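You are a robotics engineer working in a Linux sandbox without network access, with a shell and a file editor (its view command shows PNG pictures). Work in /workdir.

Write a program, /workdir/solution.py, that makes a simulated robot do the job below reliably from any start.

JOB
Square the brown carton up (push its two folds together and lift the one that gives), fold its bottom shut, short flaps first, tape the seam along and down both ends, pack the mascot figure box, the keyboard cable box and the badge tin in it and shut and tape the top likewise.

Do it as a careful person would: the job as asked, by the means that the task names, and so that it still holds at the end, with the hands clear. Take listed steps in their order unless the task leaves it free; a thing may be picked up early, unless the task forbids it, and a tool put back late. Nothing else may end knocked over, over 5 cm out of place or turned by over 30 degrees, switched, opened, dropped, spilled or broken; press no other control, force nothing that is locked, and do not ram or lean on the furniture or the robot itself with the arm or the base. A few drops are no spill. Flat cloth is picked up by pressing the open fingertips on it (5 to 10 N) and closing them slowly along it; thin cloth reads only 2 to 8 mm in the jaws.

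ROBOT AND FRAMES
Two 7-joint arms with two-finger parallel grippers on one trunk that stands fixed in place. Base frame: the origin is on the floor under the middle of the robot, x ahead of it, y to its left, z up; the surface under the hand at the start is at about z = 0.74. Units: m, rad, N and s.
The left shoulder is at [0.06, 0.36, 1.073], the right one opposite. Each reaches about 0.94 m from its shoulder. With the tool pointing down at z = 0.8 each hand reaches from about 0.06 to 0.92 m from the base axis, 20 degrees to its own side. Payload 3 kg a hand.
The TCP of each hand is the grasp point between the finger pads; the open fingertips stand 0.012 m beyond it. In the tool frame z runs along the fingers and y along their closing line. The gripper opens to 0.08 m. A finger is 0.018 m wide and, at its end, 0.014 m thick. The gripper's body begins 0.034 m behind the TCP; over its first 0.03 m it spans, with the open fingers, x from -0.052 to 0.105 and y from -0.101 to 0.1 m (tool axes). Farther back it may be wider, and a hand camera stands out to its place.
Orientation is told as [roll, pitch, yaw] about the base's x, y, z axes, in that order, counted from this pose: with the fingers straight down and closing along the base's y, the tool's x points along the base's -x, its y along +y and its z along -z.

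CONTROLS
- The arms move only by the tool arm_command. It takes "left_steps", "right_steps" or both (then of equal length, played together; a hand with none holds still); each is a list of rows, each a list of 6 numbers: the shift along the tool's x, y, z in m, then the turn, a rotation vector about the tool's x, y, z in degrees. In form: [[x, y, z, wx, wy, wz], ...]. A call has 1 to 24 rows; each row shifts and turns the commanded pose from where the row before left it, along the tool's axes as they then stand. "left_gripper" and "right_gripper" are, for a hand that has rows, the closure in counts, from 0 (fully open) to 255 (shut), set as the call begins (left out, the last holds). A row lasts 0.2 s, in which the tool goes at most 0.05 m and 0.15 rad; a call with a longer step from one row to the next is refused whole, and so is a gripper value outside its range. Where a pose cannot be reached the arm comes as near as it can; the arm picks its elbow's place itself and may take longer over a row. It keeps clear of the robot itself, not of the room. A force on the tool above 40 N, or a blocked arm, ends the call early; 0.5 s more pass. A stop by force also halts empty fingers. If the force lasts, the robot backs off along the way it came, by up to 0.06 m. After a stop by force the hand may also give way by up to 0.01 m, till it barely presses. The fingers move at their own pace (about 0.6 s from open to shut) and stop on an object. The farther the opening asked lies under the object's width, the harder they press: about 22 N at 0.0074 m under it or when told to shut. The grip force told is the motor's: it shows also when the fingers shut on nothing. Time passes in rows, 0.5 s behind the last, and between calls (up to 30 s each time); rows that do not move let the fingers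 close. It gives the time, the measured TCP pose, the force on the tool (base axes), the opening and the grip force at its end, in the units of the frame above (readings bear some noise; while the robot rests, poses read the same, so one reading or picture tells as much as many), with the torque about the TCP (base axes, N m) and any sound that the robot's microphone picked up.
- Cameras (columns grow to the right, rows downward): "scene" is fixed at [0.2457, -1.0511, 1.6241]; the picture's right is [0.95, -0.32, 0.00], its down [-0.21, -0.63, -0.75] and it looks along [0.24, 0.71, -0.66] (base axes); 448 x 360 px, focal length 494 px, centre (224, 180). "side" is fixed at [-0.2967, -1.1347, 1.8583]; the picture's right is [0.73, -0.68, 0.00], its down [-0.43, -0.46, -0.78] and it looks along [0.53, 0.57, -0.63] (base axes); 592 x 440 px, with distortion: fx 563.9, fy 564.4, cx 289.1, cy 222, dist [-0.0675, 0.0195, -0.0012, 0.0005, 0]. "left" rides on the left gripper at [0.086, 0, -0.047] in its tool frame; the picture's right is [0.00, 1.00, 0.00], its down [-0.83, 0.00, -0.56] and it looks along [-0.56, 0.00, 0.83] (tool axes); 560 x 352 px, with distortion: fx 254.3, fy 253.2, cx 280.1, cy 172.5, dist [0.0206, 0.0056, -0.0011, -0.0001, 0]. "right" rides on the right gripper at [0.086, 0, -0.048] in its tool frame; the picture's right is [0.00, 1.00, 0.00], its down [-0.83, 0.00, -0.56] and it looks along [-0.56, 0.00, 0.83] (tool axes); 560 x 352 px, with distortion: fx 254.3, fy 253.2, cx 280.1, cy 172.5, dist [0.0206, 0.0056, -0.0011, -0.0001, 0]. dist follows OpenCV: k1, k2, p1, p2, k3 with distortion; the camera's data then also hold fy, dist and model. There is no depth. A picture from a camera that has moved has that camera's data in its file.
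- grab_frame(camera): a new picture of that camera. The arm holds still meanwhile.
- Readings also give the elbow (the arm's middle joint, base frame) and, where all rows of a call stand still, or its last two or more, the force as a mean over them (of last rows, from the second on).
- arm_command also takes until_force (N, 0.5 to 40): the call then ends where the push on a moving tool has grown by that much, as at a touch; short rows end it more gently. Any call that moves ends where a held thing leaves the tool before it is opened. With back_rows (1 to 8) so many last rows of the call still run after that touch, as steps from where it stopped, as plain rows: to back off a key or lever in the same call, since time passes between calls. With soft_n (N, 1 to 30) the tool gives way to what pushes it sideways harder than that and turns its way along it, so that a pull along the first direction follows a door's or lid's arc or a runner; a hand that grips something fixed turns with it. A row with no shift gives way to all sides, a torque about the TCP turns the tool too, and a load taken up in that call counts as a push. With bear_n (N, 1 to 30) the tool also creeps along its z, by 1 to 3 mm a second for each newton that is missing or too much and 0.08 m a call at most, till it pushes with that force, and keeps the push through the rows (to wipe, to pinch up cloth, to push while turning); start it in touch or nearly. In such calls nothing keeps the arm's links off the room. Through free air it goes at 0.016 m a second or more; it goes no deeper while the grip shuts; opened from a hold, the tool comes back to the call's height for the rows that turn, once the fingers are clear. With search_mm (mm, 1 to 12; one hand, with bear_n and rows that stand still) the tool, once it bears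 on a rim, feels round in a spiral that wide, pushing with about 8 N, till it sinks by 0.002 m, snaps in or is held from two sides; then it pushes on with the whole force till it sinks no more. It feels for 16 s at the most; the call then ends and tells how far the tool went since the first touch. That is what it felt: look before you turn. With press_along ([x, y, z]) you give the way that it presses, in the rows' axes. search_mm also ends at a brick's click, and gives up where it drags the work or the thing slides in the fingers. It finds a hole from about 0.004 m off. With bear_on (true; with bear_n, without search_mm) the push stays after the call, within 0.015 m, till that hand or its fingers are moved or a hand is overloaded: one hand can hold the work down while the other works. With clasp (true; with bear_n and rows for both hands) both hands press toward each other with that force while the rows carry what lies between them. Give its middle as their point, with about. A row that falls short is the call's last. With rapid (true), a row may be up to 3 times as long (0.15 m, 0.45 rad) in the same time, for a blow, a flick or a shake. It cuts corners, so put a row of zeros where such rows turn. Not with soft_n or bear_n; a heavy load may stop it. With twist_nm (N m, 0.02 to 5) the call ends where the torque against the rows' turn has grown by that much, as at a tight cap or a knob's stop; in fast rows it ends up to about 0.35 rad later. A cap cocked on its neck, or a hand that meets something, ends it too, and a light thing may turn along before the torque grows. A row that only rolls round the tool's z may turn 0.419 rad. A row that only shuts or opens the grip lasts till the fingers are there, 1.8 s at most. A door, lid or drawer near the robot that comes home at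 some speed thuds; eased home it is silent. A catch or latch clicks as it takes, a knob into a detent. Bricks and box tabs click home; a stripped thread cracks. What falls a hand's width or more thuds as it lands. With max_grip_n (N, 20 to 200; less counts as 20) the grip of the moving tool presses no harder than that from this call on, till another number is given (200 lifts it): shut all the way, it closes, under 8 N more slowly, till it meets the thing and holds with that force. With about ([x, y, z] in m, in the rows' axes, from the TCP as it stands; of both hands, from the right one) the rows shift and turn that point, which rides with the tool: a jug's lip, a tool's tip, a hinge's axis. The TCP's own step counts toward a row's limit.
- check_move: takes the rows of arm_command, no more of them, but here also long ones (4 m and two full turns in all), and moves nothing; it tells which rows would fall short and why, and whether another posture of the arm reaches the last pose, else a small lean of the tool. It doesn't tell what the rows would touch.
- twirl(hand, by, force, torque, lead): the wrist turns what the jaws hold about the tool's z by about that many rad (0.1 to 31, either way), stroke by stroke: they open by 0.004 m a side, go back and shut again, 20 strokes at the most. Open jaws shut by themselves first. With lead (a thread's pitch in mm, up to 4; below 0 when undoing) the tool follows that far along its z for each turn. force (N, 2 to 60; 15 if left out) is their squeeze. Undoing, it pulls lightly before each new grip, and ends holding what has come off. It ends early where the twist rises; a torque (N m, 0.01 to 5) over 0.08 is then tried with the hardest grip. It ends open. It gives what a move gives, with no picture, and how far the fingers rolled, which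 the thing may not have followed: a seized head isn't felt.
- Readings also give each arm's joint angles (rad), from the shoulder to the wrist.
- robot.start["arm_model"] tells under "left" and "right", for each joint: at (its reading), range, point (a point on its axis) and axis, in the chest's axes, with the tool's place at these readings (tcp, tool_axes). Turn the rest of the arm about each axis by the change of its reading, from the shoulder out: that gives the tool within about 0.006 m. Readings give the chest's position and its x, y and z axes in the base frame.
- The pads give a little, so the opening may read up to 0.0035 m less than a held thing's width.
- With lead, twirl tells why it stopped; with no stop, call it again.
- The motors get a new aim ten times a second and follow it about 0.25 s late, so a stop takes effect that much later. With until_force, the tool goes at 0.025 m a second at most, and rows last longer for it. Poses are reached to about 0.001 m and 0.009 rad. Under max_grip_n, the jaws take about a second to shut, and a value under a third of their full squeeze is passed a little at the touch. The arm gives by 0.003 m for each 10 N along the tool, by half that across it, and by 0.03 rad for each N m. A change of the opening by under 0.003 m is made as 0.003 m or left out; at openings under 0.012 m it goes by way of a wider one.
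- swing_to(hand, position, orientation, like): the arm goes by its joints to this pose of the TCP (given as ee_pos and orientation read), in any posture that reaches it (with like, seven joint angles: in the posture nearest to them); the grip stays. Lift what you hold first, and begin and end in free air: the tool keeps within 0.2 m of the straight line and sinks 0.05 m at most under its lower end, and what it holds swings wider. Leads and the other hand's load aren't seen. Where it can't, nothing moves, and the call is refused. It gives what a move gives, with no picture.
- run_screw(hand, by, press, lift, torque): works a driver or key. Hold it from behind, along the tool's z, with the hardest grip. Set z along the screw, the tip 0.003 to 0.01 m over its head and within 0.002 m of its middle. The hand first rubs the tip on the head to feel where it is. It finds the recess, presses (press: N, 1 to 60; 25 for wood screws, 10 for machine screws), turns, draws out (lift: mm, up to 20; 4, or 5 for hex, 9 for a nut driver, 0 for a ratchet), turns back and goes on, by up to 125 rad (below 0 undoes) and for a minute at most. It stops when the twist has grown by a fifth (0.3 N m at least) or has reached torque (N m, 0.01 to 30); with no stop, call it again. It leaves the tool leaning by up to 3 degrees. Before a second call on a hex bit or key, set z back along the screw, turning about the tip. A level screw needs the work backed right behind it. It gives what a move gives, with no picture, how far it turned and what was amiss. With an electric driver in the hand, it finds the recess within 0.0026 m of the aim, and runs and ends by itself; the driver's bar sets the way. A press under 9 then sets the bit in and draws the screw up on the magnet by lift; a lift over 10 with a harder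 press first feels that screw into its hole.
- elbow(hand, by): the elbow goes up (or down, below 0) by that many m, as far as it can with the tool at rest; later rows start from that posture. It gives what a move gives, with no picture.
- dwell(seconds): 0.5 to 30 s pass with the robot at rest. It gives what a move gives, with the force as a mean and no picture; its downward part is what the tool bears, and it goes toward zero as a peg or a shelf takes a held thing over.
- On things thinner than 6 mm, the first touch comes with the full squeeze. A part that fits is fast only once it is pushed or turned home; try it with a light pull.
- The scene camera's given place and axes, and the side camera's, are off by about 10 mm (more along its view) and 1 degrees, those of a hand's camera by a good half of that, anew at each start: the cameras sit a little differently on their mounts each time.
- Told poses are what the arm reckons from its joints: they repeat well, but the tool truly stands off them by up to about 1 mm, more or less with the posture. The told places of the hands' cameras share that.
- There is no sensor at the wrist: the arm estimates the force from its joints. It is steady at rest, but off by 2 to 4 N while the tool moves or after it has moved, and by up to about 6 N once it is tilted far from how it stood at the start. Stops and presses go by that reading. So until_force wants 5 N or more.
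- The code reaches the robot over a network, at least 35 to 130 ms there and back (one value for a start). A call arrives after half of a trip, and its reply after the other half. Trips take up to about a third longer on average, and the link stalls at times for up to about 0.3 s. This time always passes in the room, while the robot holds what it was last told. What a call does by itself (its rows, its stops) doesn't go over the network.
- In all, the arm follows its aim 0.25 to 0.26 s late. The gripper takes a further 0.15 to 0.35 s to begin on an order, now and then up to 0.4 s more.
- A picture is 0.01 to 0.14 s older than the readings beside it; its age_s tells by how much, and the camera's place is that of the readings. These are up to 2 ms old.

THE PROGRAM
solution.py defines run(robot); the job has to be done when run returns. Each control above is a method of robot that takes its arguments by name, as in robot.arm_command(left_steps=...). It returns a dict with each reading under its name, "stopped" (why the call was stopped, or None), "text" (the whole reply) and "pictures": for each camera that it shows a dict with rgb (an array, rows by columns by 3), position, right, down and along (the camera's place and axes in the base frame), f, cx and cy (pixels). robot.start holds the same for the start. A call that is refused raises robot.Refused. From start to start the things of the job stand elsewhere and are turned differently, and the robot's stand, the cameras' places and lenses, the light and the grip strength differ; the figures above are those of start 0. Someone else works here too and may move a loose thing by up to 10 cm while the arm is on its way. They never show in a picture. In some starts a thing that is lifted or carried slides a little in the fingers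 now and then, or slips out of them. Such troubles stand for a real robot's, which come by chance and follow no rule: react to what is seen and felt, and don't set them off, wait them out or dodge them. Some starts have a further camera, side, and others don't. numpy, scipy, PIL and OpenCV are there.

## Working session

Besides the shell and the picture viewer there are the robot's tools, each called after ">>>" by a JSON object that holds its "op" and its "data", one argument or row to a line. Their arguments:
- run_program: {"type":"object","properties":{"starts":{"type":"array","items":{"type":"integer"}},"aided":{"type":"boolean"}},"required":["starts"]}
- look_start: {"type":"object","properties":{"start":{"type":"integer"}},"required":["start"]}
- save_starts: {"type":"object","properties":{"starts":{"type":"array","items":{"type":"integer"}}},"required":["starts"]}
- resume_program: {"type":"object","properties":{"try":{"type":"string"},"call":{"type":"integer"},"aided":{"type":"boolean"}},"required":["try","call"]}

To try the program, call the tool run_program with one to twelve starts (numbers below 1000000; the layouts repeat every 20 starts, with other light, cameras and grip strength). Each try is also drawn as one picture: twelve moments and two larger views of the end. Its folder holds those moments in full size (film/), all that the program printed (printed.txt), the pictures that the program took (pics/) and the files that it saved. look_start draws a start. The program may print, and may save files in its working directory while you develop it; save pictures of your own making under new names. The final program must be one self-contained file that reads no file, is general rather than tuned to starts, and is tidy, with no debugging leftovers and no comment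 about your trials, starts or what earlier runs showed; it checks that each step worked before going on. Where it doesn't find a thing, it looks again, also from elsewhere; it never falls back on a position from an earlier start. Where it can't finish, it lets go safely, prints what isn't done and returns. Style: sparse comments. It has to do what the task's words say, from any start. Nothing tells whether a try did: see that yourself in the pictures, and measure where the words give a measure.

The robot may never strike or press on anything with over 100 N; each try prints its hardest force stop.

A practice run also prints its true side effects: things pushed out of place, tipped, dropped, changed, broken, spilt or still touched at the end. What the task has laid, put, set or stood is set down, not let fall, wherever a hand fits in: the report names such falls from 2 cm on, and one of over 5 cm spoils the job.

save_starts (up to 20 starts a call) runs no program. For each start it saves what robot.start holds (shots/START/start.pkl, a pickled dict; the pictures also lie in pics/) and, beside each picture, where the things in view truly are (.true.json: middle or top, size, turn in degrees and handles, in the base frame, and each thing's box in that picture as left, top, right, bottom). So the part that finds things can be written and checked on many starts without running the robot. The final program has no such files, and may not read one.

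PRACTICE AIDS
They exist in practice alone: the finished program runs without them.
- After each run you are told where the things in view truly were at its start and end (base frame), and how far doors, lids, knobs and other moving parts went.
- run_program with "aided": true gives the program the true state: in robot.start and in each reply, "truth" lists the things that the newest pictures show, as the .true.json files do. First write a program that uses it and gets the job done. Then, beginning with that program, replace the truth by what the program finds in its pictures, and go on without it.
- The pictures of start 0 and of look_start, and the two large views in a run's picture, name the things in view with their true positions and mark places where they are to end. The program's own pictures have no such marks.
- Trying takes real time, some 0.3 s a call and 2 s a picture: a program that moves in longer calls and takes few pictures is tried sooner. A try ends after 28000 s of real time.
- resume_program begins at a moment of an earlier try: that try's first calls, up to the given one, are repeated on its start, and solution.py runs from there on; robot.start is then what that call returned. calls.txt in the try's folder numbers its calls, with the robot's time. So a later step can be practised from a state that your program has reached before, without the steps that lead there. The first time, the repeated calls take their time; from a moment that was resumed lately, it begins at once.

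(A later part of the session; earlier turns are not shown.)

View /workdir/v/a.png

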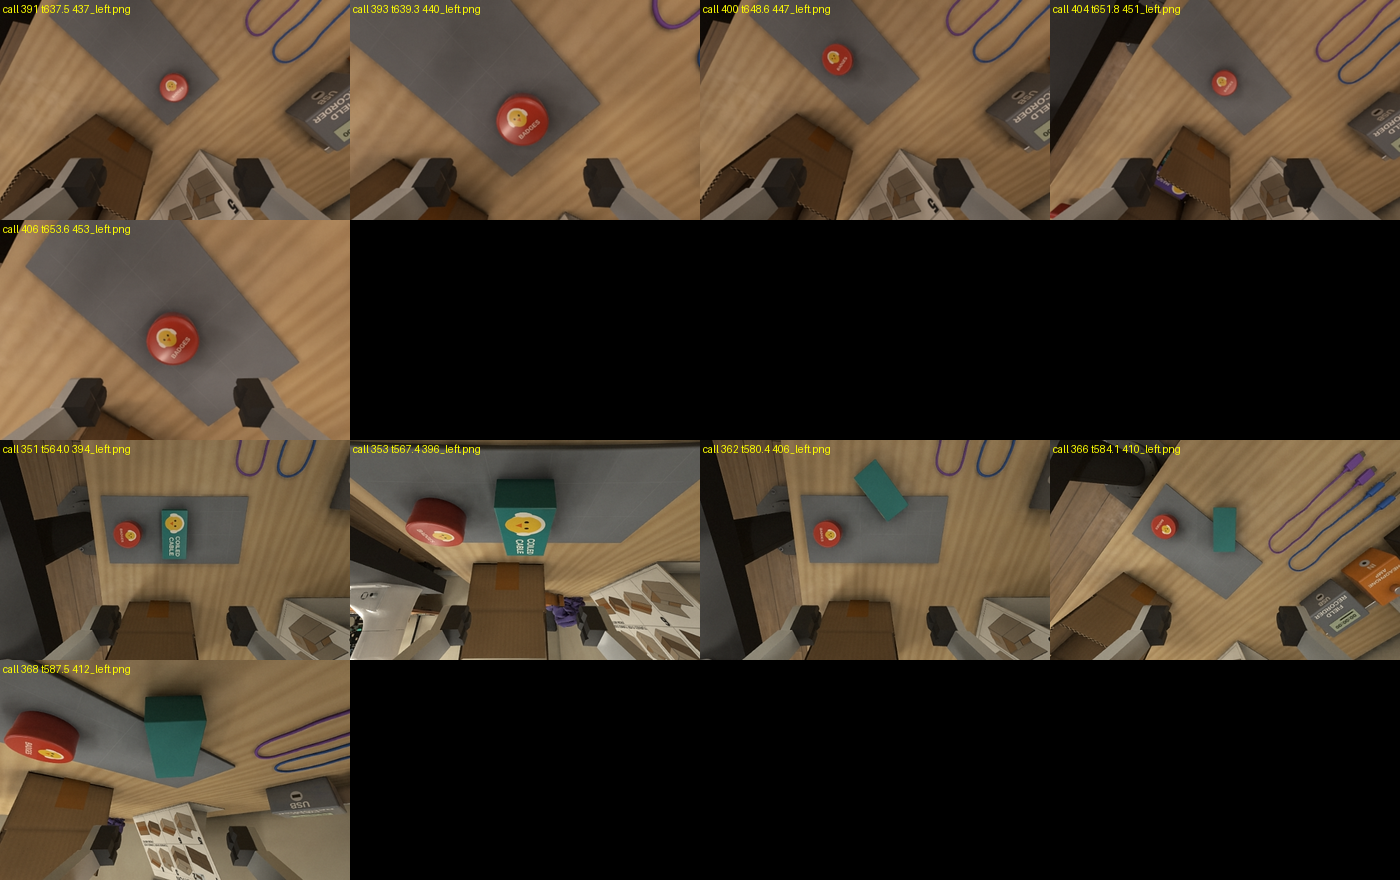

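>>> {"op": "run_program", "data": {
  "starts": [148,149,150,151,154,157,158,161,163,166,171,177]
}}

```text
start 148: the program ran to its end; ended at 957 s after 592 calls; force stops 0; side effects: none; picture: runs/103_start148/film.png
truly, at the start (base frame, m): brown carton middle [0.41, -0.119, 0.742], turned -76.0 degrees; mascot figure box middle [0.667, 0.139, 0.767], turned -80.0 degrees; brown carton inside top [0.367, -0.13, 0.818], turned -76.0 degrees; keyboard cable box middle [0.573, 0.13, 0.762], turned -84.0 degrees; badge tin middle [0.478, 0.12, 0.761], turned -84.0 degrees; brown carton back top flap middle [0.533, -0.243, 0.751], turned to 0.0 degrees (shut 90.0, open 0.0); brown carton back wall middle [0.447, -0.264, 0.751], turned to 178.0 degrees (shut 90.0, open 0.0); prize board middle [0.573, 0.13, 0.743], turned -84.0 degrees; brown carton back bottom flap middle [0.361, -0.286, 0.751], turned to 0.0 degrees (shut 90.0, open 0.0); red tape gun middle [0.513, -0.494, 0.769], turned 0.0 degrees; purple lead middle [0.605, 0.345, 0.743]; brown carton front top flap middle [0.496, -0.097, 0.742], turned to 0.0 degrees (shut 90.0, open 0.0); brown carton left top flap middle [0.485, -0.069, 0.748], turned to 0.0 degrees (shut 90.0, open 0.0); brown carton left wall middle [0.403, -0.09, 0.748], turned to 2.0 degrees (shut 90.0, open 0.0); blue lead middle [0.684, 0.345, 0.743]; brown carton front bottom flap middle [0.324, -0.141, 0.742], turned to 0.0 degrees (shut 90.0, open 0.0)
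truly, at the end (base frame, m): brown carton middle [0.544, -0.106, 0.792], turned -57.0 degrees; mascot figure box middle [0.479, -0.12, 0.767], turned -147.0 degrees; brown carton inside top [0.479, -0.148, 0.748], turned -57.0 degrees; keyboard cable box middle [0.513, -0.162, 0.763], turned -147.0 degrees; badge tin middle [0.517, -0.133, 0.8], turned 178.0 degrees; red tape gun middle [0.514, -0.494, 0.769], turned 0.0 degrees; prize board middle [0.573, 0.13, 0.743], turned -84.0 degrees; purple lead middle [0.605, 0.345, 0.743]; brown carton right top flap middle [0.517, -0.206, 0.839], turned to 90.0 degrees (shut 90.0, open 0.0); brown carton right wall middle [0.537, -0.238, 0.792], turned to 89.9 degrees (shut 90.0, open 0.0); purple t-shirt middle [0.713, -0.661, 0.784], its own corners (two of the hem, then the upper outer ends) [[0.705, -0.568, 0.743], [0.731, -0.672, 0.742], [0.584, -0.581, 0.752], [0.772, -0.593, 0.741]], the middle of its top edge [0.681, -0.772, 0.745], 12% lying open; brown carton left top flap middle [0.442, -0.091, 0.839], turned to 90.0 degrees (shut 90.0, open 0.0); brown carton left wall middle [0.421, -0.059, 0.792], turned to 89.9 degrees (shut 90.0, open 0.0); brown carton back top flap middle [0.447, -0.17, 0.843], turned to 90.3 degrees (shut 90.0, open 0.0); blue lead middle [0.684, 0.345, 0.743]; brown carton back wall middle [0.415, -0.19, 0.792], turned to 90.1 degrees (shut 90.0, open 0.0)
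truly, parts that move: brown carton back top flap turns from 90 (shut) to 0 (open) degrees: 0 at the start, -1.2 to 90.3 on the way, 90.3 at the end; brown carton back wall turns from 90 (shut) to 0 (open) degrees: 178 at the start, 45 to 178 on the way, 90.1 at the end; brown carton back bottom flap turns from 90 (shut) to 0 (open) degrees: 0 at the start, -0.4 to 90.3 on the way, 90 at the end; brown carton front top flap turns from 90 (shut) to 0 (open) degrees: 0 at the start, -0.3 to 90.3 on the way, 90.3 at the end; brown carton left top flap turns from 90 (shut) to 0 (open) degrees: 0 at the start, -5.6 to 123.5 on the way, 90 at the end; brown carton left wall turns from 90 (shut) to 0 (open) degrees: 2 at the start, 2 to 135 on the way, 89.9 at the end; brown carton front bottom flap turns from 90 (shut) to 0 (open) degrees: 0 at the start, -2 to 90.3 on the way, 90 at the end; brown carton right wall turns from 90 (shut) to 0 (open) degrees: 2 at the start, 2 to 135 on the way, 89.9 at the end
Done

start 149: the program ran to its end; ended at 1004 s after 634 calls; force stops 0; side effects: none; picture: runs/103_start149/film.png
truly, at the start (base frame, m): mascot figure box middle [0.589, 0.063, 0.767], turned -87.0 degrees; brown carton inside top [0.405, -0.173, 0.818], turned -105.0 degrees; keyboard cable box middle [0.494, 0.065, 0.762], turned -91.0 degrees; badge tin middle [0.399, 0.067, 0.761], turned -91.0 degrees; purple lead middle [0.605, 0.295, 0.743]; brown carton back top flap middle [0.497, -0.351, 0.751], turned to 0.0 degrees (shut 90.0, open 0.0); blue lead middle [0.684, 0.295, 0.743]; brown carton back wall middle [0.411, -0.329, 0.751], turned to 178.0 degrees (shut 90.0, open 0.0); field recorder middle [0.83, 0.185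, 0.77], turned -90.0 degrees; red tape gun middle [0.526, -0.525, 0.769], turned 4.0 degrees; prize board middle [0.494, 0.065, 0.743], turned -91.0 degrees; brown carton back bottom flap middle [0.325, -0.307, 0.751], turned to 0.0 degrees (shut 90.0, open 0.0); headphone amp middle [0.83, 0.315, 0.777], turned -90.0 degrees; brown carton front top flap middle [0.534, -0.206, 0.742], turned to 0.0 degrees (shut 90.0, open 0.0); brown carton left top flap middle [0.538, -0.176, 0.748], turned to 0.0 degrees (shut 90.0, open 0.0); purple plug middle [0.626, 0.435, 0.745], turned 0.0 degrees
truly, at the end (base frame, m): brown carton middle [0.557, -0.141, 0.792], turned -57.0 degrees; mascot figure box middle [0.494, -0.155, 0.767], turned -147.0 degrees; brown carton inside top [0.493, -0.183, 0.748], turned -57.0 degrees; keyboard cable box middle [0.527, -0.197, 0.763], turned -147.0 degrees; badge tin middle [0.531, -0.163, 0.8], turned 171.0 degrees; red tape gun middle [0.523, -0.526, 0.769], turned 4.0 degrees; brown carton right top flap middle [0.531, -0.241, 0.839], turned to 89.8 degrees (shut 90.0, open 0.0); purple lead middle [0.605, 0.295, 0.743]; brown carton right wall middle [0.551, -0.273, 0.792], turned to 89.8 degrees (shut 90.0, open 0.0); prize board middle [0.494, 0.065, 0.743], turned -91.0 degrees; brown carton back top flap middle [0.461, -0.205, 0.843], turned to 90.1 degrees (shut 90.0, open 0.0); brown carton back wall middle [0.429, -0.225, 0.792], turned to 90.2 degrees (shut 90.0, open 0.0); purple plug middle [0.584, 0.435, 0.745], turned 0.0 degrees; blue lead middle [0.684, 0.295, 0.743]; brown carton front top flap middle [0.525, -0.162, 0.843], turned to 90.1 degrees (shut 90.0, open 0.0); purple t-shirt middle [0.713, -0.711, 0.784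], its own corners (two of the hem, then the upper outer ends) [[0.705, -0.618, 0.743], [0.731, -0.722, 0.742], [0.584, -0.631, 0.752], [0.772, -0.643, 0.741]], the middle of its top edge [0.681, -0.822, 0.745], 12% lying open
truly, parts that move: brown carton back top flap turns from 90 (shut) to 0 (open) degrees: 0 at the start, -1.7 to 90.3 on the way, 90.1 at the end; brown carton back wall turns from 90 (shut) to 0 (open) degrees: 178 at the start, 45 to 178 on the way, 90.2 at the end; brown carton back bottom flap turns from 90 (shut) to 0 (open) degrees: 0 at the start, 0 to 90.3 on the way, 90 at the end; brown carton front top flap turns from 90 (shut) to 0 (open) degrees: 0 at the start, -2 to 90.3 on the way, 90.1 at the end; brown carton left top flap turns from 90 (shut) to 0 (open) degrees: 0 at the start, -4.6 to 126.3 on the way, 89.8 at the end; brown carton left wall turns from 90 (shut) to 0 (open) degrees: 2 at the start, 2 to 135 on the way, 89.8 at the end; brown carton front bottom flap turns from 90 (shut) to 0 (open) degrees: 0 at the start, -2.1 to 90.3 on the way, 90 at the end; brown carton left bottom flap turns from 90 (shut) to 0 (open) degrees: 0 at the start, 0 to 115.1 on the way, 89.7 at the end
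Done

start 150: the program ran to its end; ended at 1021 s after 611 calls; force stops 0; side effects: none; picture: runs/103_start150/film.png
truly, at the start (base frame, m): brown carton middle [0.499, -0.027, 0.742], turned -104.0 degrees; mascot figure box middle [0.472, 0.374, 0.767], turned 16.0 degrees; brown carton inside top [0.456, -0.016, 0.818], turned -104.0 degrees; keyboard cable box middle [0.492, 0.281, 0.762], turned 12.0 degrees; badge tin middle [0.513, 0.188, 0.761], turned 12.0 degrees; brown carton left wall middle [0.506, 0.002, 0.748], turned to 2.0 degrees (shut 90.0, open 0.0); brown carton front top flap middle [0.585, -0.048, 0.742], turned to 0.0 degrees (shut 90.0, open 0.0); brown carton left top flap middle [0.589, -0.018, 0.748], turned to 0.0 degrees (shut 90.0, open 0.0); brown carton back wall middle [0.463, -0.172, 0.751], turned to 178.0 degrees (shut 90.0, open 0.0); brown carton back top flap middle [0.549, -0.194, 0.751], turned to 0.0 degrees (shut 90.0, open 0.0); brown carton right wall middle [0.456, -0.202, 0.744], turned to 2.0 degrees (shut 90.0, open 0.0); brown carton left bottom flap middle [0.424, 0.023, 0.748], turned to 0.0 degrees (shut 90.0, open 0.0); brown carton right top flap middle [0.538, -0.222, 0.744], turned to -0.0 degrees (shut 90.0, open 0.0); brown carton front bottom flap middle [0.413, -0.006, 0.742], turned to 0.0 degrees (shut 90.0, open 0.0); brown carton back bottom flap middle [0.377, -0.151, 0.751], turned to 0.0 degrees (shut 90.0, open 0.0); brown carton right bottom flap middle [0.373, -0.181, 0.744], turned to -0.0 degrees (shut 90.0, open 0.0)
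truly, at the end (base frame, m): brown carton middle [0.566, -0.007, 0.792], turned -57.0 degrees; mascot figure box middle [0.505, -0.02, 0.767], turned 33.0 degrees; brown carton inside top [0.502, -0.049, 0.748], turned -57.0 degrees; keyboard cable box middle [0.538, -0.064, 0.763], turned 33.0 degrees; badge tin middle [0.548, -0.041, 0.798], turned -86.0 degrees; brown carton left top flap middle [0.464, 0.009, 0.839], turned to 90.0 degrees (shut 90.0, open 0.0); prize board middle [0.492, 0.281, 0.743], turned 12.0 degrees; brown carton left wall middle [0.444, 0.041, 0.792], turned to 89.9 degrees (shut 90.0, open 0.0); red tape gun middle [0.562, -0.375, 0.769], turned 10.0 degrees; brown carton front top flap middle [0.534, -0.028, 0.843], turned to 90.3 degrees (shut 90.0, open 0.0); brown carton back top flap middle [0.469, -0.07, 0.843], turned to 90.3 degrees (shut 90.0, open 0.0); brown carton left bottom flap middle [0.464, 0.009, 0.745], turned to 89.7 degrees (shut 90.0, open 0.0); purple t-shirt middle [0.763, -0.561, 0.784], its own corners (two of the hem, then the upper outer ends) [[0.755, -0.468, 0.743], [0.781, -0.572, 0.742], [0.634, -0.481, 0.752], [0.822, -0.493, 0.741]], the middle of its top edge [0.731, -0.672, 0.745], 12% lying open; brown carton back wall middle [0.437, -0.091, 0.792], turned to 90.1 degrees (shut 90.0, open 0.0); brown carton right top flap middle [0.539, -0.106, 0.839], turned to 90.0 degrees (shut 90.0, open 0.0)
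truly, parts that move: brown carton left wall turns from 90 (shut) to 0 (open) degrees: 2 at the start, 2 to 135 on the way, 89.9 at the end; brown carton front top flap turns from 90 (shut) to 0 (open) degrees: 0 at the start, -2.1 to 90.3 on the way, 90.3 at the end; brown carton left top flap turns from 90 (shut) to 0 (open) degrees: 0 at the start, -4.1 to 115.9 on the way, 90 at the end; brown carton back wall turns from 90 (shut) to 0 (open) degrees: 178 at the start, 45 to 178 on the way, 90.1 at the end; brown carton back top flap turns from 90 (shut) to 0 (open) degrees: 0 at the start, -0.7 to 90.3 on the way, 90.3 at the end; brown carton right wall turns from 90 (shut) to 0 (open) degrees: 2 at the start, 2 to 135 on the way, 89.9 at the end; brown carton left bottom flap turns from 90 (shut) to 0 (open) degrees: 0 at the start, 0 to 125.8 on the way, 89.7 at the end; brown carton right top flap turns from 90 (shut) to 0 (open) degrees: -0 at the start, -0.7 to 111.8 on the way, 90 at the end
Done

start 151: the program ran to its end; ended at 1511 s after 908 calls; force stops 1, the hardest at 40 N; side effects: none; picture: runs/103_start151/film.png
truly, at the start (base frame, m): mascot figure box middle [0.696, 0.164, 0.767], turned -92.0 degrees; brown carton inside top [0.52, -0.107, 0.818], turned -32.0 degrees; keyboard cable box middle [0.602, 0.173, 0.762], turned -96.0 degrees; badge tin middle [0.507, 0.182, 0.761], turned -96.0 degrees; prize board middle [0.602, 0.173, 0.743], turned -96.0 degrees; red tape gun middle [0.566, -0.414, 0.769], turned 11.0 degrees; purple lead middle [0.705, 0.395, 0.743]; brown carton back bottom flap middle [0.623, -0.225, 0.751], turned to 0.0 degrees (shut 90.0, open 0.0); brown carton right bottom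 flap middle [0.651, -0.237, 0.744], turned to -0.0 degrees (shut 90.0, open 0.0); blue lead middle [0.784, 0.395, 0.743]; brown carton back wall middle [0.671, -0.149, 0.751], turned to 178.0 degrees (shut 90.0, open 0.0); brown carton left top flap middle [0.564, 0.018, 0.748], turned to 0.0 degrees (shut 90.0, open 0.0); brown carton front top flap middle [0.591, 0.006, 0.742], turned to 0.0 degrees (shut 90.0, open 0.0); brown carton front bottom flap middle [0.497, -0.145, 0.742], turned to 0.0 degrees (shut 90.0, open 0.0); brown carton left bottom flap middle [0.473, -0.125, 0.748], turned to 0.0 degrees (shut 90.0, open 0.0); field recorder middle [0.93, 0.285, 0.77], turned -90.0 degrees
truly, at the end (base frame, m): brown carton middle [0.473, -0.119, 0.792], turned 123.0 degrees; mascot figure box middle [0.538, -0.05, 0.767], turned -147.0 degrees; brown carton inside top [0.537, -0.078, 0.748], turned 123.0 degrees; keyboard cable box middle [0.571, -0.091, 0.763], turned -147.0 degrees; badge tin middle [0.571, -0.055, 0.801], turned 111.0 degrees; red tape gun middle [0.566, -0.416, 0.769], turned 12.0 degrees; brown carton right top flap middle [0.5, -0.02, 0.839], turned to 89.7 degrees (shut 90.0, open 0.0); brown carton right wall middle [0.479, 0.012, 0.792], turned to 89.9 degrees (shut 90.0, open 0.0); prize board middle [0.602, 0.173, 0.743], turned -96.0 degrees; brown carton back top flap middle [0.569, -0.056, 0.843], turned to 90.0 degrees (shut 90.0, open 0.0); brown carton front top flap middle [0.505, -0.099, 0.843], turned to 90.0 degrees (shut 90.0, open 0.0); brown carton back wall middle [0.601, -0.035, 0.792], turned to 90.1 degrees (shut 90.0, open 0.0)
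truly, parts that move: brown carton back bottom flap turns from 90 (shut) to 0 (open) degrees: 0 at the start, -0.1 to 90.3 on the way, 90 at the end; brown carton right bottom flap turns from 90 (shut) to 0 (open) degrees: -0 at the start, -0.1 to 121.5 on the way, 89.7 at the end; brown carton back wall turns from 90 (shut) to 0 (open) degrees: 178 at the start, 45 to 178 on the way, 90.1 at the end; brown carton left top flap turns from 90 (shut) to 0 (open) degrees: 0 at the start, -0.9 to 121.4 on the way, 89.7 at the end; brown carton front top flap turns from 90 (shut) to 0 (open) degrees: 0 at the start, -0.6 to 90.3 on the way, 90 at the end; brown carton front bottom flap turns from 90 (shut) to 0 (open) degrees: 0 at the start, -2.2 to 90.3 on the way, 90 at the end; brown carton left bottom flap turns from 90 (shut) to 0 (open) degrees: 0 at the start, 0 to 120.1 on the way, 89.7 at the end; brown carton back top flap turns from 90 (shut) to 0 (open) degrees: 0 at the start, -2.1 to 90.3 on the way, 90 at the end
An attempt to tape the bottom failed: the tape gun has slipped out
An attempt to pack the badge tin failed: stopped in row 5 (left hand): the force on the tool passed its limit at 40 N (the readings are from after the stop); the commanded pose is now the measured one
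Done

start 154: the program ran to its end; ended at 1197 s after 722 calls; force stops 0; side effects: none; picture: runs/103_start154/film.png
truly, at the start (base frame, m): brown carton middle [0.549, -0.143, 0.742], turned -102.0 degrees; mascot figure box middle [0.664, 0.101, 0.767], turned -98.0 degrees; brown carton inside top [0.506, -0.134, 0.818], turned -102.0 degrees; keyboard cable box middle [0.571, 0.12, 0.762], turned -102.0 degrees; badge tin middle [0.478, 0.139, 0.761], turned -102.0 degrees; brown carton back wall middle [0.519, -0.29, 0.751], turned to 178.0 degrees (shut 90.0, open 0.0); brown carton right wall middle [0.512, -0.32, 0.744], turned to 2.0 degrees (shut 90.0, open 0.0); brown carton back top flap middle [0.606, -0.308, 0.751], turned to 0.0 degrees (shut 90.0, open 0.0); brown carton back bottom flap middle [0.432, -0.272, 0.751], turned to 0.0 degrees (shut 90.0, open 0.0); brown carton right top flap middle [0.596, -0.337, 0.744], turned to -0.0 degrees (shut 90.0, open 0.0); brown carton right bottom flap middle [0.429, -0.302, 0.744], turned to -0.0 degrees (shut 90.0, open 0.0); brown carton left wall middle [0.556, -0.114, 0.748], turned to 2.0 degrees (shut 90.0, open 0.0); brown carton front top flap middle [0.636, -0.161, 0.742], turned to 0.0 degrees (shut 90.0, open 0.0); brown carton front bottom flap middle [0.463, -0.125, 0.742], turned to 0.0 degrees (shut 90.0, open 0.0); prize board middle [0.571, 0.12, 0.743], turned -102.0 degrees; brown carton left top flap middle [0.639, -0.131, 0.748], turned to 0.0 degrees (shut 90.0, open 0.0)
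truly, at the end (base frame, m): brown carton middle [0.47, -0.183, 0.792], turned 123.0 degrees; brown carton inside top [0.534, -0.141, 0.748], turned 123.0 degrees; keyboard cable box middle [0.5, -0.128, 0.763], turned 32.0 degrees; badge tin middle [0.494, -0.151, 0.798], turned -18.0 degrees; red tape gun middle [0.618, -0.475, 0.769], turned 7.0 degrees; prize board middle [0.571, 0.12, 0.743], turned -102.0 degrees; brown carton left top flap middle [0.571, -0.199, 0.839], turned to 89.9 degrees (shut 90.0, open 0.0); brown carton right top flap middle [0.496, -0.084, 0.839], turned to 89.9 degrees (shut 90.0, open 0.0); brown carton right wall middle [0.476, -0.052, 0.792], turned to 89.9 degrees (shut 90.0, open 0.0); brown carton left wall middle [0.592, -0.231, 0.792], turned to 89.9 degrees (shut 90.0, open 0.0); brown carton front top flap middle [0.502, -0.162, 0.843], turned to 90.2 degrees (shut 90.0, open 0.0)
truly, parts that move: brown carton back wall turns from 90 (shut) to 0 (open) degrees: 178 at the start, 45 to 178 on the way, 90.1 at the end; brown carton right wall turns from 90 (shut) to 0 (open) degrees: 2 at the start, 2 to 135 on the way, 89.9 at the end; brown carton back top flap turns from 90 (shut) to 0 (open) degrees: 0 at the start, -0.3 to 90.3 on the way, 90.2 at the end; brown carton back bottom flap turns from 90 (shut) to 0 (open) degrees: 0 at the start, -0.2 to 90.3 on the way, 89.9 at the end; brown carton right top flap turns from 90 (shut) to 0 (open) degrees: -0 at the start, -0.3 to 112.6 on the way, 89.9 at the end; brown carton right bottom flap turns from 90 (shut) to 0 (open) degrees: -0 at the start, -0 to 124.5 on the way, 89.7 at the end; brown carton left wall turns from 90 (shut) to 0 (open) degrees: 2 at the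 start, 2 to 135 on the way, 89.9 at the end; brown carton front top flap turns from 90 (shut) to 0 (open) degrees: 0 at the start, -2.1 to 90.3 on the way, 90.2 at the end
An attempt to tape the top failed: stopped in row 6 (right hand): the held thing left the tool; the commanded pose is now the measured one
Done

start 157: the program ran to its end; ended at 1013 s after 608 calls; force stops 0; side effects: none; picture: runs/103_start157/film.png
truly, at the start (base frame, m): brown carton middle [0.491, -0.141, 0.742], turned -92.0 degrees; mascot figure box middle [0.542, 0.049, 0.767], turned -176.0 degrees; brown carton inside top [0.446, -0.139, 0.818], turned -92.0 degrees; keyboard cable box middle [0.541, 0.144, 0.762], turned -179.0 degrees; badge tin middle [0.54, 0.239, 0.761], turned -179.0 degrees; brown carton back top flap middle [0.575, -0.293, 0.751], turned to 0.0 degrees (shut 90.0, open 0.0); brown carton back wall middle [0.486, -0.291, 0.751], turned to 178.0 degrees (shut 90.0, open 0.0); brown carton right wall middle [0.485, -0.321, 0.744], turned to 2.0 degrees (shut 90.0, open 0.0); prize board middle [0.541, 0.144, 0.743], turned -179.0 degrees; brown carton back bottom flap middle [0.397, -0.288, 0.751], turned to 0.0 degrees (shut 90.0, open 0.0); red tape gun middle [0.554, -0.497, 0.769], turned 1.0 degrees; brown carton right bottom flap middle [0.4, -0.318, 0.744], turned to -0.0 degrees (shut 90.0, open 0.0); brown carton front top flap middle [0.579, -0.143, 0.742], turned to 0.0 degrees (shut 90.0, open 0.0); brown carton left top flap middle [0.576, -0.113, 0.748], turned to 0.0 degrees (shut 90.0, open 0.0); brown carton left wall middle [0.492, -0.111, 0.748], turned to 2.0 degrees (shut 90.0, open 0.0); brown carton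 front bottom flap middle [0.402, -0.138, 0.742], turned to 0.0 degrees (shut 90.0, open 0.0)
truly, at the end (base frame, m): brown carton middle [0.564, -0.128, 0.792], turned -57.0 degrees; mascot figure box middle [0.499, -0.139, 0.768], turned -147.0 degrees; brown carton inside top [0.5, -0.169, 0.748], turned -57.0 degrees; keyboard cable box middle [0.536, -0.186, 0.763], turned -150.0 degrees; badge tin middle [0.537, -0.158, 0.799], turned 81.0 degrees; red tape gun middle [0.558, -0.499, 0.769], turned 1.0 degrees; prize board middle [0.541, 0.144, 0.743], turned -179.0 degrees; brown carton right top flap middle [0.538, -0.227, 0.839], turned to 90.0 degrees (shut 90.0, open 0.0); brown carton right wall middle [0.558, -0.259, 0.792], turned to 89.9 degrees (shut 90.0, open 0.0); brown carton back top flap middle [0.468, -0.191, 0.843], turned to 90.3 degrees (shut 90.0, open 0.0); purple lead middle [0.655, 0.345, 0.743]; brown carton back wall middle [0.436, -0.212, 0.792], turned to 90.1 degrees (shut 90.0, open 0.0); brown carton left top flap middle [0.463, -0.112, 0.839], turned to 90.0 degrees (shut 90.0, open 0.0); brown carton left wall middle [0.442, -0.08, 0.792], turned to 89.9 degrees (shut 90.0, open 0.0); brown carton front top flap middle [0.532, -0.148, 0.843], turned to 90.3 degrees (shut 90.0, open 0.0); purple t-shirt middle [0.763, -0.662, 0.784], its own corners (two of the hem, then the upper outer ends) [[0.755, -0.568, 0.743], [0.781, -0.672, 0.742], [0.634, -0.581, 0.752], [0.822, -0.593, 0.741]], the middle of its top edge [0.731, -0.772, 0.745], 12% lying open
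truly, parts that move: brown carton back top flap turns from 90 (shut) to 0 (open) degrees: 0 at the start, -0.7 to 90.3 on the way, 90.3 at the end; brown carton back wall turns from 90 (shut) to 0 (open) degrees: 178 at the start, 45 to 178 on the way, 90.1 at the end; brown carton right wall turns from 90 (shut) to 0 (open) degrees: 2 at the start, 2 to 135 on the way, 89.9 at the end; brown carton back bottom flap turns from 90 (shut) to 0 (open) degrees: 0 at the start, -0.1 to 90.3 on the way, 90 at the end; brown carton right bottom flap turns from 90 (shut) to 0 (open) degrees: -0 at the start, -0 to 122.3 on the way, 89.7 at the end; brown carton front top flap turns from 90 (shut) to 0 (open) degrees: 0 at the start, -2.1 to 90.3 on the way, 90.3 at the end; brown carton left top flap turns from 90 (shut) to 0 (open) degrees: 0 at the start, -4.4 to 126 on the way, 90 at the end; brown carton left wall turns from 90 (shut) to 0 (open) degrees: 2 at the start, 2 to 135 on the way, 89.9 at the end
Done

start 158: the program ran to its end; ended at 1030 s after 620 calls; force stops 0; side effects: none; picture: runs/103_start158/film.png
truly, at the start (base frame, m): brown carton middle [0.466, -0.07, 0.742], turned -83.0 degrees; mascot figure box middle [0.487, 0.127, 0.767], turned -170.0 degrees; brown carton inside top [0.421, -0.076, 0.818], turned -83.0 degrees; keyboard cable box middle [0.478, 0.221, 0.762], turned -174.0 degrees; badge tin middle [0.468, 0.315, 0.761], turned -174.0 degrees; brown carton back top flap middle [0.572, -0.208, 0.751], turned to 0.0 degrees (shut 90.0, open 0.0); brown carton back wall middle [0.484, -0.219, 0.751], turned to 178.0 degrees (shut 90.0, open 0.0); carton leaflet middle [0.83, -0.26, 0.873], turned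 -86.0 degrees; brown carton right wall middle [0.488, -0.249, 0.744], turned to 2.0 degrees (shut 90.0, open 0.0); red tape gun middle [0.529, -0.403, 0.769], turned 8.0 degrees; brown carton front top flap middle [0.554, -0.059, 0.742], turned to 0.0 degrees (shut 90.0, open 0.0); brown carton back bottom flap middle [0.396, -0.23, 0.751], turned to 0.0 degrees (shut 90.0, open 0.0); purple lead middle [0.655, 0.395, 0.743]; brown carton right bottom flap middle [0.404, -0.259, 0.744], turned to -0.0 degrees (shut 90.0, open 0.0); brown carton left top flap middle [0.546, -0.03, 0.748], turned to 0.0 degrees (shut 90.0, open 0.0); prize board middle [0.478, 0.221, 0.743], turned -174.0 degrees
truly, at the end (base frame, m): brown carton middle [0.555, -0.048, 0.792], turned -57.0 degrees; mascot figure box middle [0.49, -0.062, 0.767], turned -147.0 degrees; brown carton inside top [0.49, -0.09, 0.748], turned -57.0 degrees; keyboard cable box middle [0.523, -0.105, 0.763], turned -147.0 degrees; badge tin middle [0.526, -0.072, 0.8], turned 88.0 degrees; prize board middle [0.478, 0.221, 0.743], turned -174.0 degrees; red tape gun middle [0.53, -0.402, 0.769], turned 8.0 degrees; brown carton left top flap middle [0.453, -0.032, 0.839], turned to 90.0 degrees (shut 90.0, open 0.0); brown carton left wall middle [0.432, 0.0, 0.792], turned to 89.9 degrees (shut 90.0, open 0.0); brown carton front top flap middle [0.523, -0.069, 0.843], turned to 90.3 degrees (shut 90.0, open 0.0); brown carton back top flap middle [0.458, -0.111, 0.843], turned to 90.3 degrees (shut 90.0, open 0.0); purple t-shirt middle [0.763, -0.611, 0.784], its own corners (two of the hem, then the upper outer ends) [[0.755, -0.518, 0.743], [0.781, -0.622, 0.742], [0.634, -0.531, 0.752], [0.822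, -0.543, 0.741]], the middle of its top edge [0.731, -0.722, 0.745], 12% lying open; purple lead middle [0.655, 0.395, 0.743]; brown carton left bottom flap middle [0.453, -0.032, 0.745], turned to 89.7 degrees (shut 90.0, open 0.0); brown carton right top flap middle [0.527, -0.148, 0.839], turned to 90.0 degrees (shut 90.0, open 0.0)
truly, parts that move: brown carton back top flap turns from 90 (shut) to 0 (open) degrees: 0 at the start, -0.5 to 90.3 on the way, 90.3 at the end; brown carton back wall turns from 90 (shut) to 0 (open) degrees: 178 at the start, 45 to 178 on the way, 90.1 at the end; brown carton right wall turns from 90 (shut) to 0 (open) degrees: 2 at the start, 2 to 135 on the way, 89.9 at the end; brown carton front top flap turns from 90 (shut) to 0 (open) degrees: 0 at the start, -2.1 to 90.3 on the way, 90.3 at the end; brown carton back bottom flap turns from 90 (shut) to 0 (open) degrees: 0 at the start, 0 to 90.3 on the way, 90 at the end; brown carton right bottom flap turns from 90 (shut) to 0 (open) degrees: -0 at the start, -0 to 121.8 on the way, 89.7 at the end; brown carton left top flap turns from 90 (shut) to 0 (open) degrees: 0 at the start, -4.5 to 127.1 on the way, 90 at the end; brown carton left wall turns from 90 (shut) to 0 (open) degrees: 2 at the start, 2 to 135 on the way, 89.9 at the end
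Done

start 161: the program ran to its end; ended at 1036 s after 607 calls; force stops 0; side effects: none; picture: runs/103_start161/film.png
truly, at the start (base frame, m): brown carton middle [0.544, -0.041, 0.742], turned -106.0 degrees; mascot figure box middle [0.609, 0.194, 0.767], turned 95.0 degrees; brown carton inside top [0.501, -0.029, 0.818], turned -106.0 degrees; keyboard cable box middle [0.704, 0.196, 0.762], turned 91.0 degrees; badge tin middle [0.799, 0.198, 0.761], turned 91.0 degrees; brown carton back top flap middle [0.588, -0.21, 0.751], turned to 0.0 degrees (shut 90.0, open 0.0); brown carton right top flap middle [0.576, -0.238, 0.744], turned to -0.0 degrees (shut 90.0, open 0.0); brown carton back wall middle [0.503, -0.185, 0.751], turned to 178.0 degrees (shut 90.0, open 0.0); purple lead middle [0.705, 0.395, 0.743]; brown carton right wall middle [0.494, -0.214, 0.744], turned to 2.0 degrees (shut 90.0, open 0.0); brown carton front top flap middle [0.629, -0.066, 0.742], turned to 0.0 degrees (shut 90.0, open 0.0); prize board middle [0.704, 0.196, 0.743], turned 91.0 degrees; brown carton left top flap middle [0.634, -0.036, 0.748], turned to 0.0 degrees (shut 90.0, open 0.0); brown carton left wall middle [0.552, -0.012, 0.748], turned to 2.0 degrees (shut 90.0, open 0.0); brown carton back bottom flap middle [0.417, -0.161, 0.751], turned to 0.0 degrees (shut 90.0, open 0.0); brown carton right bottom flap middle [0.413, -0.191, 0.744], turned to -0.0 degrees (shut 90.0, open 0.0)
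truly, at the end (base frame, m): brown carton middle [0.613, -0.032, 0.792], turned -57.0 degrees; mascot figure box middle [0.55, -0.045, 0.767], turned 33.0 degrees; brown carton inside top [0.549, -0.074, 0.748], turned -57.0 degrees; brown carton left top flap middle [0.511, -0.016, 0.839], turned to 90.0 degrees (shut 90.0, open 0.0); red tape gun middle [0.616, -0.41, 0.769], turned 13.0 degrees; brown carton left wall middle [0.49, 0.016, 0.792], turned to 89.9 degrees (shut 90.0, open 0.0); brown carton front top flap middle [0.581, -0.053, 0.843], turned to 90.3 degrees (shut 90.0, open 0.0); brown carton back top flap middle [0.516, -0.095, 0.843], turned to 90.3 degrees (shut 90.0, open 0.0); brown carton left bottom flap middle [0.511, -0.016, 0.745], turned to 89.7 degrees (shut 90.0, open 0.0); prize board middle [0.704, 0.196, 0.743], turned 91.0 degrees
truly, parts that move: brown carton back top flap turns from 90 (shut) to 0 (open) degrees: 0 at the start, -0.7 to 90.3 on the way, 90.3 at the end; brown carton right top flap turns from 90 (shut) to 0 (open) degrees: -0 at the start, -0.7 to 118.2 on the way, 90 at the end; brown carton back wall turns from 90 (shut) to 0 (open) degrees: 178 at the start, 45 to 178 on the way, 90.1 at the end; brown carton right wall turns from 90 (shut) to 0 (open) degrees: 2 at the start, 2 to 135 on the way, 89.9 at the end; brown carton front top flap turns from 90 (shut) to 0 (open) degrees: 0 at the start, -2 to 90.3 on the way, 90.3 at the end; brown carton left top flap turns from 90 (shut) to 0 (open) degrees: 0 at the start, -3.6 to 124.3 on the way, 90 at the end; brown carton left wall turns from 90 (shut) to 0 (open) degrees: 2 at the start, 2 to 135 on the way, 89.9 at the end; brown carton back bottom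 flap turns from 90 (shut) to 0 (open) degrees: 0 at the start, 0 to 90.3 on the way, 90 at the end
Done

start 163: the program ran to its end; ended at 1378 s after 834 calls; force stops 2, the hardest at 42 N; side effects: none; picture: runs/103_start163/film.png
truly, at the start (base frame, m): brown carton middle [0.493, -0.116, 0.742], turned -69.0 degrees; mascot figure box middle [0.609, 0.124, 0.767], turned -84.0 degrees; brown carton inside top [0.451, -0.132, 0.818], turned -69.0 degrees; keyboard cable box middle [0.514, 0.12, 0.762], turned -88.0 degrees; badge tin middle [0.419, 0.117, 0.761], turned -88.0 degrees; brown carton back wall middle [0.546, -0.256, 0.751], turned to 178.0 degrees (shut 90.0, open 0.0); brown carton back bottom flap middle [0.463, -0.288, 0.751], turned to 0.0 degrees (shut 90.0, open 0.0); brown carton back top flap middle [0.629, -0.224, 0.751], turned to 0.0 degrees (shut 90.0, open 0.0); red tape gun middle [0.556, -0.464, 0.769], turned 6.0 degrees; prize board middle [0.514, 0.12, 0.743], turned -88.0 degrees; brown carton front bottom flap middle [0.41, -0.148, 0.742], turned to 0.0 degrees (shut 90.0, open 0.0); brown carton left wall middle [0.482, -0.088, 0.748], turned to 2.0 degrees (shut 90.0, open 0.0); brown carton left bottom flap middle [0.403, -0.118, 0.748], turned to 0.0 degrees (shut 90.0, open 0.0); brown carton front top flap middle [0.576, -0.084, 0.742], turned to 0.0 degrees (shut 90.0, open 0.0); brown carton left top flap middle [0.561, -0.058, 0.748], turned to 0.0 degrees (shut 90.0, open 0.0); purple lead middle [0.655, 0.345, 0.743]
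truly, at the end (base frame, m): brown carton middle [0.414, -0.171, 0.792], turned 123.0 degrees; mascot figure box middle [0.478, -0.105, 0.767], turned -149.0 degrees; brown carton inside top [0.478, -0.129, 0.748], turned 123.0 degrees; keyboard cable box middle [0.515, -0.155, 0.763], turned -149.0 degrees; red tape gun middle [0.557, -0.465, 0.769], turned 6.0 degrees; prize board middle [0.514, 0.12, 0.743], turned -88.0 degrees; brown carton right top flap middle [0.441, -0.074, 0.839], turned to 90.0 degrees (shut 90.0, open 0.0); brown carton right wall middle [0.422, -0.041, 0.792], turned to 92.1 degrees (shut 90.0, open 0.0); brown carton left top flap middle [0.518, -0.188, 0.839], turned to 90.0 degrees (shut 90.0, open 0.0); purple lead middle [0.655, 0.345, 0.743]; brown carton left wall middle [0.538, -0.221, 0.792], turned to 92.1 degrees (shut 90.0, open 0.0); brown carton front top flap middle [0.446, -0.15, 0.843], turned to 90.3 degrees (shut 90.0, open 0.0); brown carton back top flap middle [0.514, -0.113, 0.843], turned to 90.3 degrees (shut 90.0, open 0.0)
truly, parts that move: brown carton back wall turns from 90 (shut) to 0 (open) degrees: 178 at the start, 45 to 178 on the way, 87.9 at the end; brown carton back bottom flap turns from 90 (shut) to 0 (open) degrees: 0 at the start, -0.2 to 90.3 on the way, 90 at the end; brown carton back top flap turns from 90 (shut) to 0 (open) degrees: 0 at the start, -2 to 90.3 on the way, 90.3 at the end; brown carton front bottom flap turns from 90 (shut) to 0 (open) degrees: 0 at the start, -2.1 to 90.3 on the way, 90 at the end; brown carton left wall turns from 90 (shut) to 0 (open) degrees: 2 at the start, 2 to 135 on the way, 92.1 at the end; brown carton left bottom flap turns from 90 (shut) to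 0 (open) degrees: 0 at the start, 0 to 119.8 on the way, 89.7 at the end; brown carton front top flap turns from 90 (shut) to 0 (open) degrees: 0 at the start, -0.1 to 90.3 on the way, 90.3 at the end; brown carton left top flap turns from 90 (shut) to 0 (open) degrees: 0 at the start, -0.5 to 95 on the way, 90 at the end
An attempt to tape the bottom failed: stopped in row 3 (right hand): the held thing left the tool; the commanded pose is now the measured one
An attempt to fold the top shut failed: stopped in row 4 (left hand): the force on the tool passed its limit at 42 N (the readings are from after the stop); the commanded pose is now the measured one
An attempt to fold the top shut failed: stopped in row 5 (left hand): the force on the tool passed its limit at 40 N (the readings are from after the stop); the commanded pose is now the measured one
Done

start 166: the program ran to its end; ended at 1026 s after 633 calls; force stops 0; side effects: none; picture: runs/103_start166/film.png
truly, at the start (base frame, m): brown carton middle [0.564, -0.187, 0.742], turned -114.0 degrees; mascot figure box middle [0.735, 0.062, 0.767], turned -90.0 degrees; brown carton inside top [0.523, -0.169, 0.818], turned -114.0 degrees; keyboard cable box middle [0.64, 0.068, 0.762], turned -94.0 degrees; badge tin middle [0.545, 0.075, 0.761], turned -94.0 degrees; purple lead middle [0.705, 0.295, 0.743]; prize board middle [0.64, 0.068, 0.743], turned -94.0 degrees; brown carton back bottom flap middle [0.421, -0.287, 0.751], turned to 0.0 degrees (shut 90.0, open 0.0); brown carton back wall middle [0.502, -0.323, 0.751], turned to 178.0 degrees (shut 90.0, open 0.0); brown carton front bottom flap middle [0.483, -0.15, 0.742], turned to 0.0 degrees (shut 90.0, open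 0.0); blue lead middle [0.784, 0.295, 0.743]; brown carton left bottom flap middle [0.499, -0.124, 0.748], turned to 0.0 degrees (shut 90.0, open 0.0); brown carton right bottom flap middle [0.412, -0.316, 0.744], turned to -0.0 degrees (shut 90.0, open 0.0); brown carton left wall middle [0.576, -0.159, 0.748], turned to 2.0 degrees (shut 90.0, open 0.0); brown carton right wall middle [0.489, -0.351, 0.744], turned to 2.0 degrees (shut 90.0, open 0.0); purple plug middle [0.684, 0.435, 0.745], turned 0.0 degrees
truly, at the end (base frame, m): brown carton middle [0.61, -0.123, 0.792], turned -57.0 degrees; mascot figure box middle [0.548, -0.135, 0.767], turned -147.0 degrees; brown carton inside top [0.546, -0.164, 0.748], turned -57.0 degrees; keyboard cable box middle [0.582, -0.182, 0.763], turned -151.0 degrees; badge tin middle [0.584, -0.152, 0.799], turned 167.0 degrees; red tape gun middle [0.61, -0.522, 0.769], turned 9.0 degrees; brown carton right top flap middle [0.583, -0.222, 0.839], turned to 90.0 degrees (shut 90.0, open 0.0); brown carton back top flap middle [0.513, -0.185, 0.843], turned to 90.3 degrees (shut 90.0, open 0.0); brown carton right wall middle [0.603, -0.254, 0.792], turned to 89.9 degrees (shut 90.0, open 0.0); brown carton back wall middle [0.481, -0.206, 0.792], turned to 90.1 degrees (shut 90.0, open 0.0); brown carton left wall middle [0.488, -0.074, 0.792], turned to 89.9 degrees (shut 90.0, open 0.0); brown carton left top flap middle [0.509, -0.107, 0.839], turned to 90.0 degrees (shut 90.0, open 0.0); prize board middle [0.64, 0.068, 0.743], turned -94.0 degrees; purple lead middle [0.705, 0.295, 0.743]
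truly, parts that move: brown carton back bottom flap turns from 90 (shut) to 0 (open) degrees: 0 at the start, 0 to 90.3 on the way, 90 at the end; brown carton back wall turns from 90 (shut) to 0 (open) degrees: 178 at the start, 45 to 178 on the way, 90.1 at the end; brown carton front bottom flap turns from 90 (shut) to 0 (open) degrees: 0 at the start, -2 to 90.3 on the way, 90 at the end; brown carton left bottom flap turns from 90 (shut) to 0 (open) degrees: 0 at the start, 0 to 117.8 on the way, 89.7 at the end; brown carton right bottom flap turns from 90 (shut) to 0 (open) degrees: -0 at the start, -0 to 125.5 on the way, 89.7 at the end; brown carton left wall turns from 90 (shut) to 0 (open) degrees: 2 at the start, 2 to 135 on the way, 89.9 at the end; brown carton right wall turns from 90 (shut) to 0 (open) degrees: 2 at the start, 2 to 135 on the way, 89.9 at the end; brown carton back top flap turns from 90 (shut) to 0 (open) degrees: 0 at the start, -0.7 to 90.3 on the way, 90.3 at the end
Done

start 171: the program ran to its end; ended at 1121 s after 664 calls; force stops 0; side effects: none; picture: runs/103_start171/film.png
truly, at the start (base frame, m): brown carton middle [0.544, -0.07, 0.742], turned -32.0 degrees; mascot figure box middle [0.696, 0.164, 0.767], turned -92.0 degrees; brown carton inside top [0.52, -0.107, 0.818], turned -32.0 degrees; keyboard cable box middle [0.602, 0.173, 0.762], turned -96.0 degrees; badge tin middle [0.507, 0.182, 0.761], turned -96.0 degrees; brown carton back bottom flap middle [0.623, -0.225, 0.751], turned to 0.0 degrees (shut 90.0, open 0.0); brown carton right bottom flap middle [0.651, -0.238, 0.744], turned to -0.0 degrees (shut 90.0, open 0.0); red tape gun middle [0.566, -0.414, 0.769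], turned 11.0 degrees; brown carton front bottom flap middle [0.496, -0.145, 0.742], turned to 0.0 degrees (shut 90.0, open 0.0); brown carton left bottom flap middle [0.473, -0.125, 0.748], turned to 0.0 degrees (shut 90.0, open 0.0); brown carton back wall middle [0.671, -0.15, 0.751], turned to 178.0 degrees (shut 90.0, open 0.0); prize board middle [0.602, 0.173, 0.743], turned -96.0 degrees; brown carton left wall middle [0.519, -0.054, 0.748], turned to 2.0 degrees (shut 90.0, open 0.0); brown carton back top flap middle [0.718, -0.075, 0.751], turned to 0.0 degrees (shut 90.0, open 0.0); brown carton front top flap middle [0.591, 0.005, 0.742], turned to 0.0 degrees (shut 90.0, open 0.0); brown carton left top flap middle [0.564, 0.018, 0.748], turned to 0.0 degrees (shut 90.0, open 0.0)
truly, at the end (base frame, m): brown carton middle [0.59, -0.036, 0.792], turned -57.0 degrees; mascot figure box middle [0.526, -0.05, 0.767], turned -147.0 degrees; brown carton inside top [0.526, -0.078, 0.748], turned -57.0 degrees; keyboard cable box middle [0.562, -0.093, 0.763], turned -147.0 degrees; badge tin middle [0.569, -0.071, 0.798], turned 168.0 degrees; red tape gun middle [0.568, -0.414, 0.769], turned 12.0 degrees; brown carton left top flap middle [0.488, -0.02, 0.839], turned to 90.0 degrees (shut 90.0, open 0.0); brown carton left wall middle [0.467, 0.012, 0.792], turned to 89.9 degrees (shut 90.0, open 0.0); prize board middle [0.602, 0.173, 0.743], turned -96.0 degrees; brown carton front top flap middle [0.558, -0.057, 0.843], turned to 90.3 degrees (shut 90.0, open 0.0); brown carton back top flap middle [0.493, -0.099, 0.843], turned to 90.3 degrees (shut 90.0, open 0.0); brown carton left bottom flap middle [0.488, -0.02, 0.745], turned to 89.7 degrees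 (shut 90.0, open 0.0)
truly, parts that move: brown carton back bottom flap turns from 90 (shut) to 0 (open) degrees: 0 at the start, 0 to 90.3 on the way, 90 at the end; brown carton right bottom flap turns from 90 (shut) to 0 (open) degrees: -0 at the start, -0.1 to 123.7 on the way, 89.7 at the end; brown carton front bottom flap turns from 90 (shut) to 0 (open) degrees: 0 at the start, -2 to 90.3 on the way, 90 at the end; brown carton left bottom flap turns from 90 (shut) to 0 (open) degrees: 0 at the start, 0 to 116.1 on the way, 89.7 at the end; brown carton back wall turns from 90 (shut) to 0 (open) degrees: 178 at the start, 45 to 178 on the way, 90.1 at the end; brown carton left wall turns from 90 (shut) to 0 (open) degrees: 2 at the start, 2 to 135 on the way, 89.9 at the end; brown carton back top flap turns from 90 (shut) to 0 (open) degrees: 0 at the start, -0.7 to 90.3 on the way, 90.3 at the end; brown carton front top flap turns from 90 (shut) to 0 (open) degrees: 0 at the start, -2 to 90.3 on the way, 90.3 at the end
Done

start 177: the program ran to its end; ended at 1127 s after 677 calls; force stops 0; side effects: none; picture: runs/103_start177/film.png
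truly, at the start (base frame, m): brown carton middle [0.491, -0.141, 0.742], turned -92.0 degrees; mascot figure box middle [0.542, 0.049, 0.767], turned -176.0 degrees; brown carton inside top [0.446, -0.139, 0.818], turned -92.0 degrees; keyboard cable box middle [0.541, 0.144, 0.762], turned -179.0 degrees; badge tin middle [0.54, 0.239, 0.761], turned -179.0 degrees; brown carton back top flap middle [0.575, -0.293, 0.751], turned to 0.0 degrees (shut 90.0, open 0.0); brown carton back wall middle [0.486, -0.291, 0.751], turned to 178.0 degrees (shut 90.0, open 0.0); brown carton right wall middle [0.485, -0.321, 0.744], turned to 2.0 degrees (shut 90.0, open 0.0); red tape gun middle [0.554, -0.497, 0.769], turned 1.0 degrees; brown carton front top flap middle [0.579, -0.143, 0.742], turned to 0.0 degrees (shut 90.0, open 0.0); brown carton left top flap middle [0.576, -0.113, 0.748], turned to 0.0 degrees (shut 90.0, open 0.0); prize board middle [0.541, 0.144, 0.743], turned -179.0 degrees; carton leaflet middle [0.879, -0.256, 0.873], turned -96.0 degrees; brown carton back bottom flap middle [0.397, -0.288, 0.751], turned to 0.0 degrees (shut 90.0, open 0.0); brown carton right bottom flap middle [0.4, -0.318, 0.744], turned to -0.0 degrees (shut 90.0, open 0.0); brown carton left wall middle [0.492, -0.111, 0.748], turned to 2.0 degrees (shut 90.0, open 0.0)
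truly, at the end (base frame, m): brown carton middle [0.566, -0.127, 0.792], turned -57.0 degrees; mascot figure box middle [0.504, -0.142, 0.767], turned -147.0 degrees; brown carton inside top [0.502, -0.169, 0.748], turned -57.0 degrees; keyboard cable box middle [0.537, -0.185, 0.763], turned -147.0 degrees; badge tin middle [0.536, -0.149, 0.801], turned 81.0 degrees; red tape gun middle [0.557, -0.493, 0.769], turned 1.0 degrees; prize board middle [0.541, 0.144, 0.743], turned -179.0 degrees; brown carton right top flap middle [0.539, -0.227, 0.839], turned to 90.0 degrees (shut 90.0, open 0.0); brown carton right wall middle [0.56, -0.259, 0.792], turned to 89.9 degrees (shut 90.0, open 0.0); brown carton back top flap middle [0.469, -0.19, 0.843], turned to 90.3 degrees (shut 90.0, open 0.0); purple lead middle [0.655, 0.345, 0.743]; brown carton back wall middle [0.437, -0.211, 0.792], turned to 90.1 degrees (shut 90.0, open 0.0); brown carton left top flap middle [0.464, -0.112, 0.839], turned to 90.0 degrees (shut 90.0, open 0.0); brown carton left wall middle [0.444, -0.08, 0.792], turned to 89.9 degrees (shut 90.0, open 0.0); purple t-shirt middle [0.763, -0.662, 0.784], its own corners (two of the hem, then the upper outer ends) [[0.755, -0.568, 0.743], [0.781, -0.672, 0.742], [0.634, -0.581, 0.752], [0.822, -0.593, 0.741]], the middle of its top edge [0.731, -0.772, 0.745], 12% lying open; brown carton front top flap middle [0.534, -0.148, 0.843], turned to 90.3 degrees (shut 90.0, open 0.0)
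truly, parts that move: brown carton back top flap turns from 90 (shut) to 0 (open) degrees: 0 at the start, -0.5 to 90.3 on the way, 90.3 at the end; brown carton back wall turns from 90 (shut) to 0 (open) degrees: 178 at the start, 45 to 178 on the way, 90.1 at the end; brown carton right wall turns from 90 (shut) to 0 (open) degrees: 2 at the start, 2 to 135 on the way, 89.9 at the end; brown carton front top flap turns from 90 (shut) to 0 (open) degrees: 0 at the start, -2 to 90.3 on the way, 90.3 at the end; brown carton left top flap turns from 90 (shut) to 0 (open) degrees: 0 at the start, -5.2 to 122.4 on the way, 90 at the end; brown carton back bottom flap turns from 90 (shut) to 0 (open) degrees: 0 at the start, 0 to 90.3 on the way, 90 at the end; brown carton right bottom flap turns from 90 (shut) to 0 (open) degrees: -0 at the start, -0 to 127.1 on the way, 89.7 at the end; brown carton left wall turns from 90 (shut) to 0 (open) degrees: 2 at the start, 2 to 135 on the way, 89.9 at the end
Done
```

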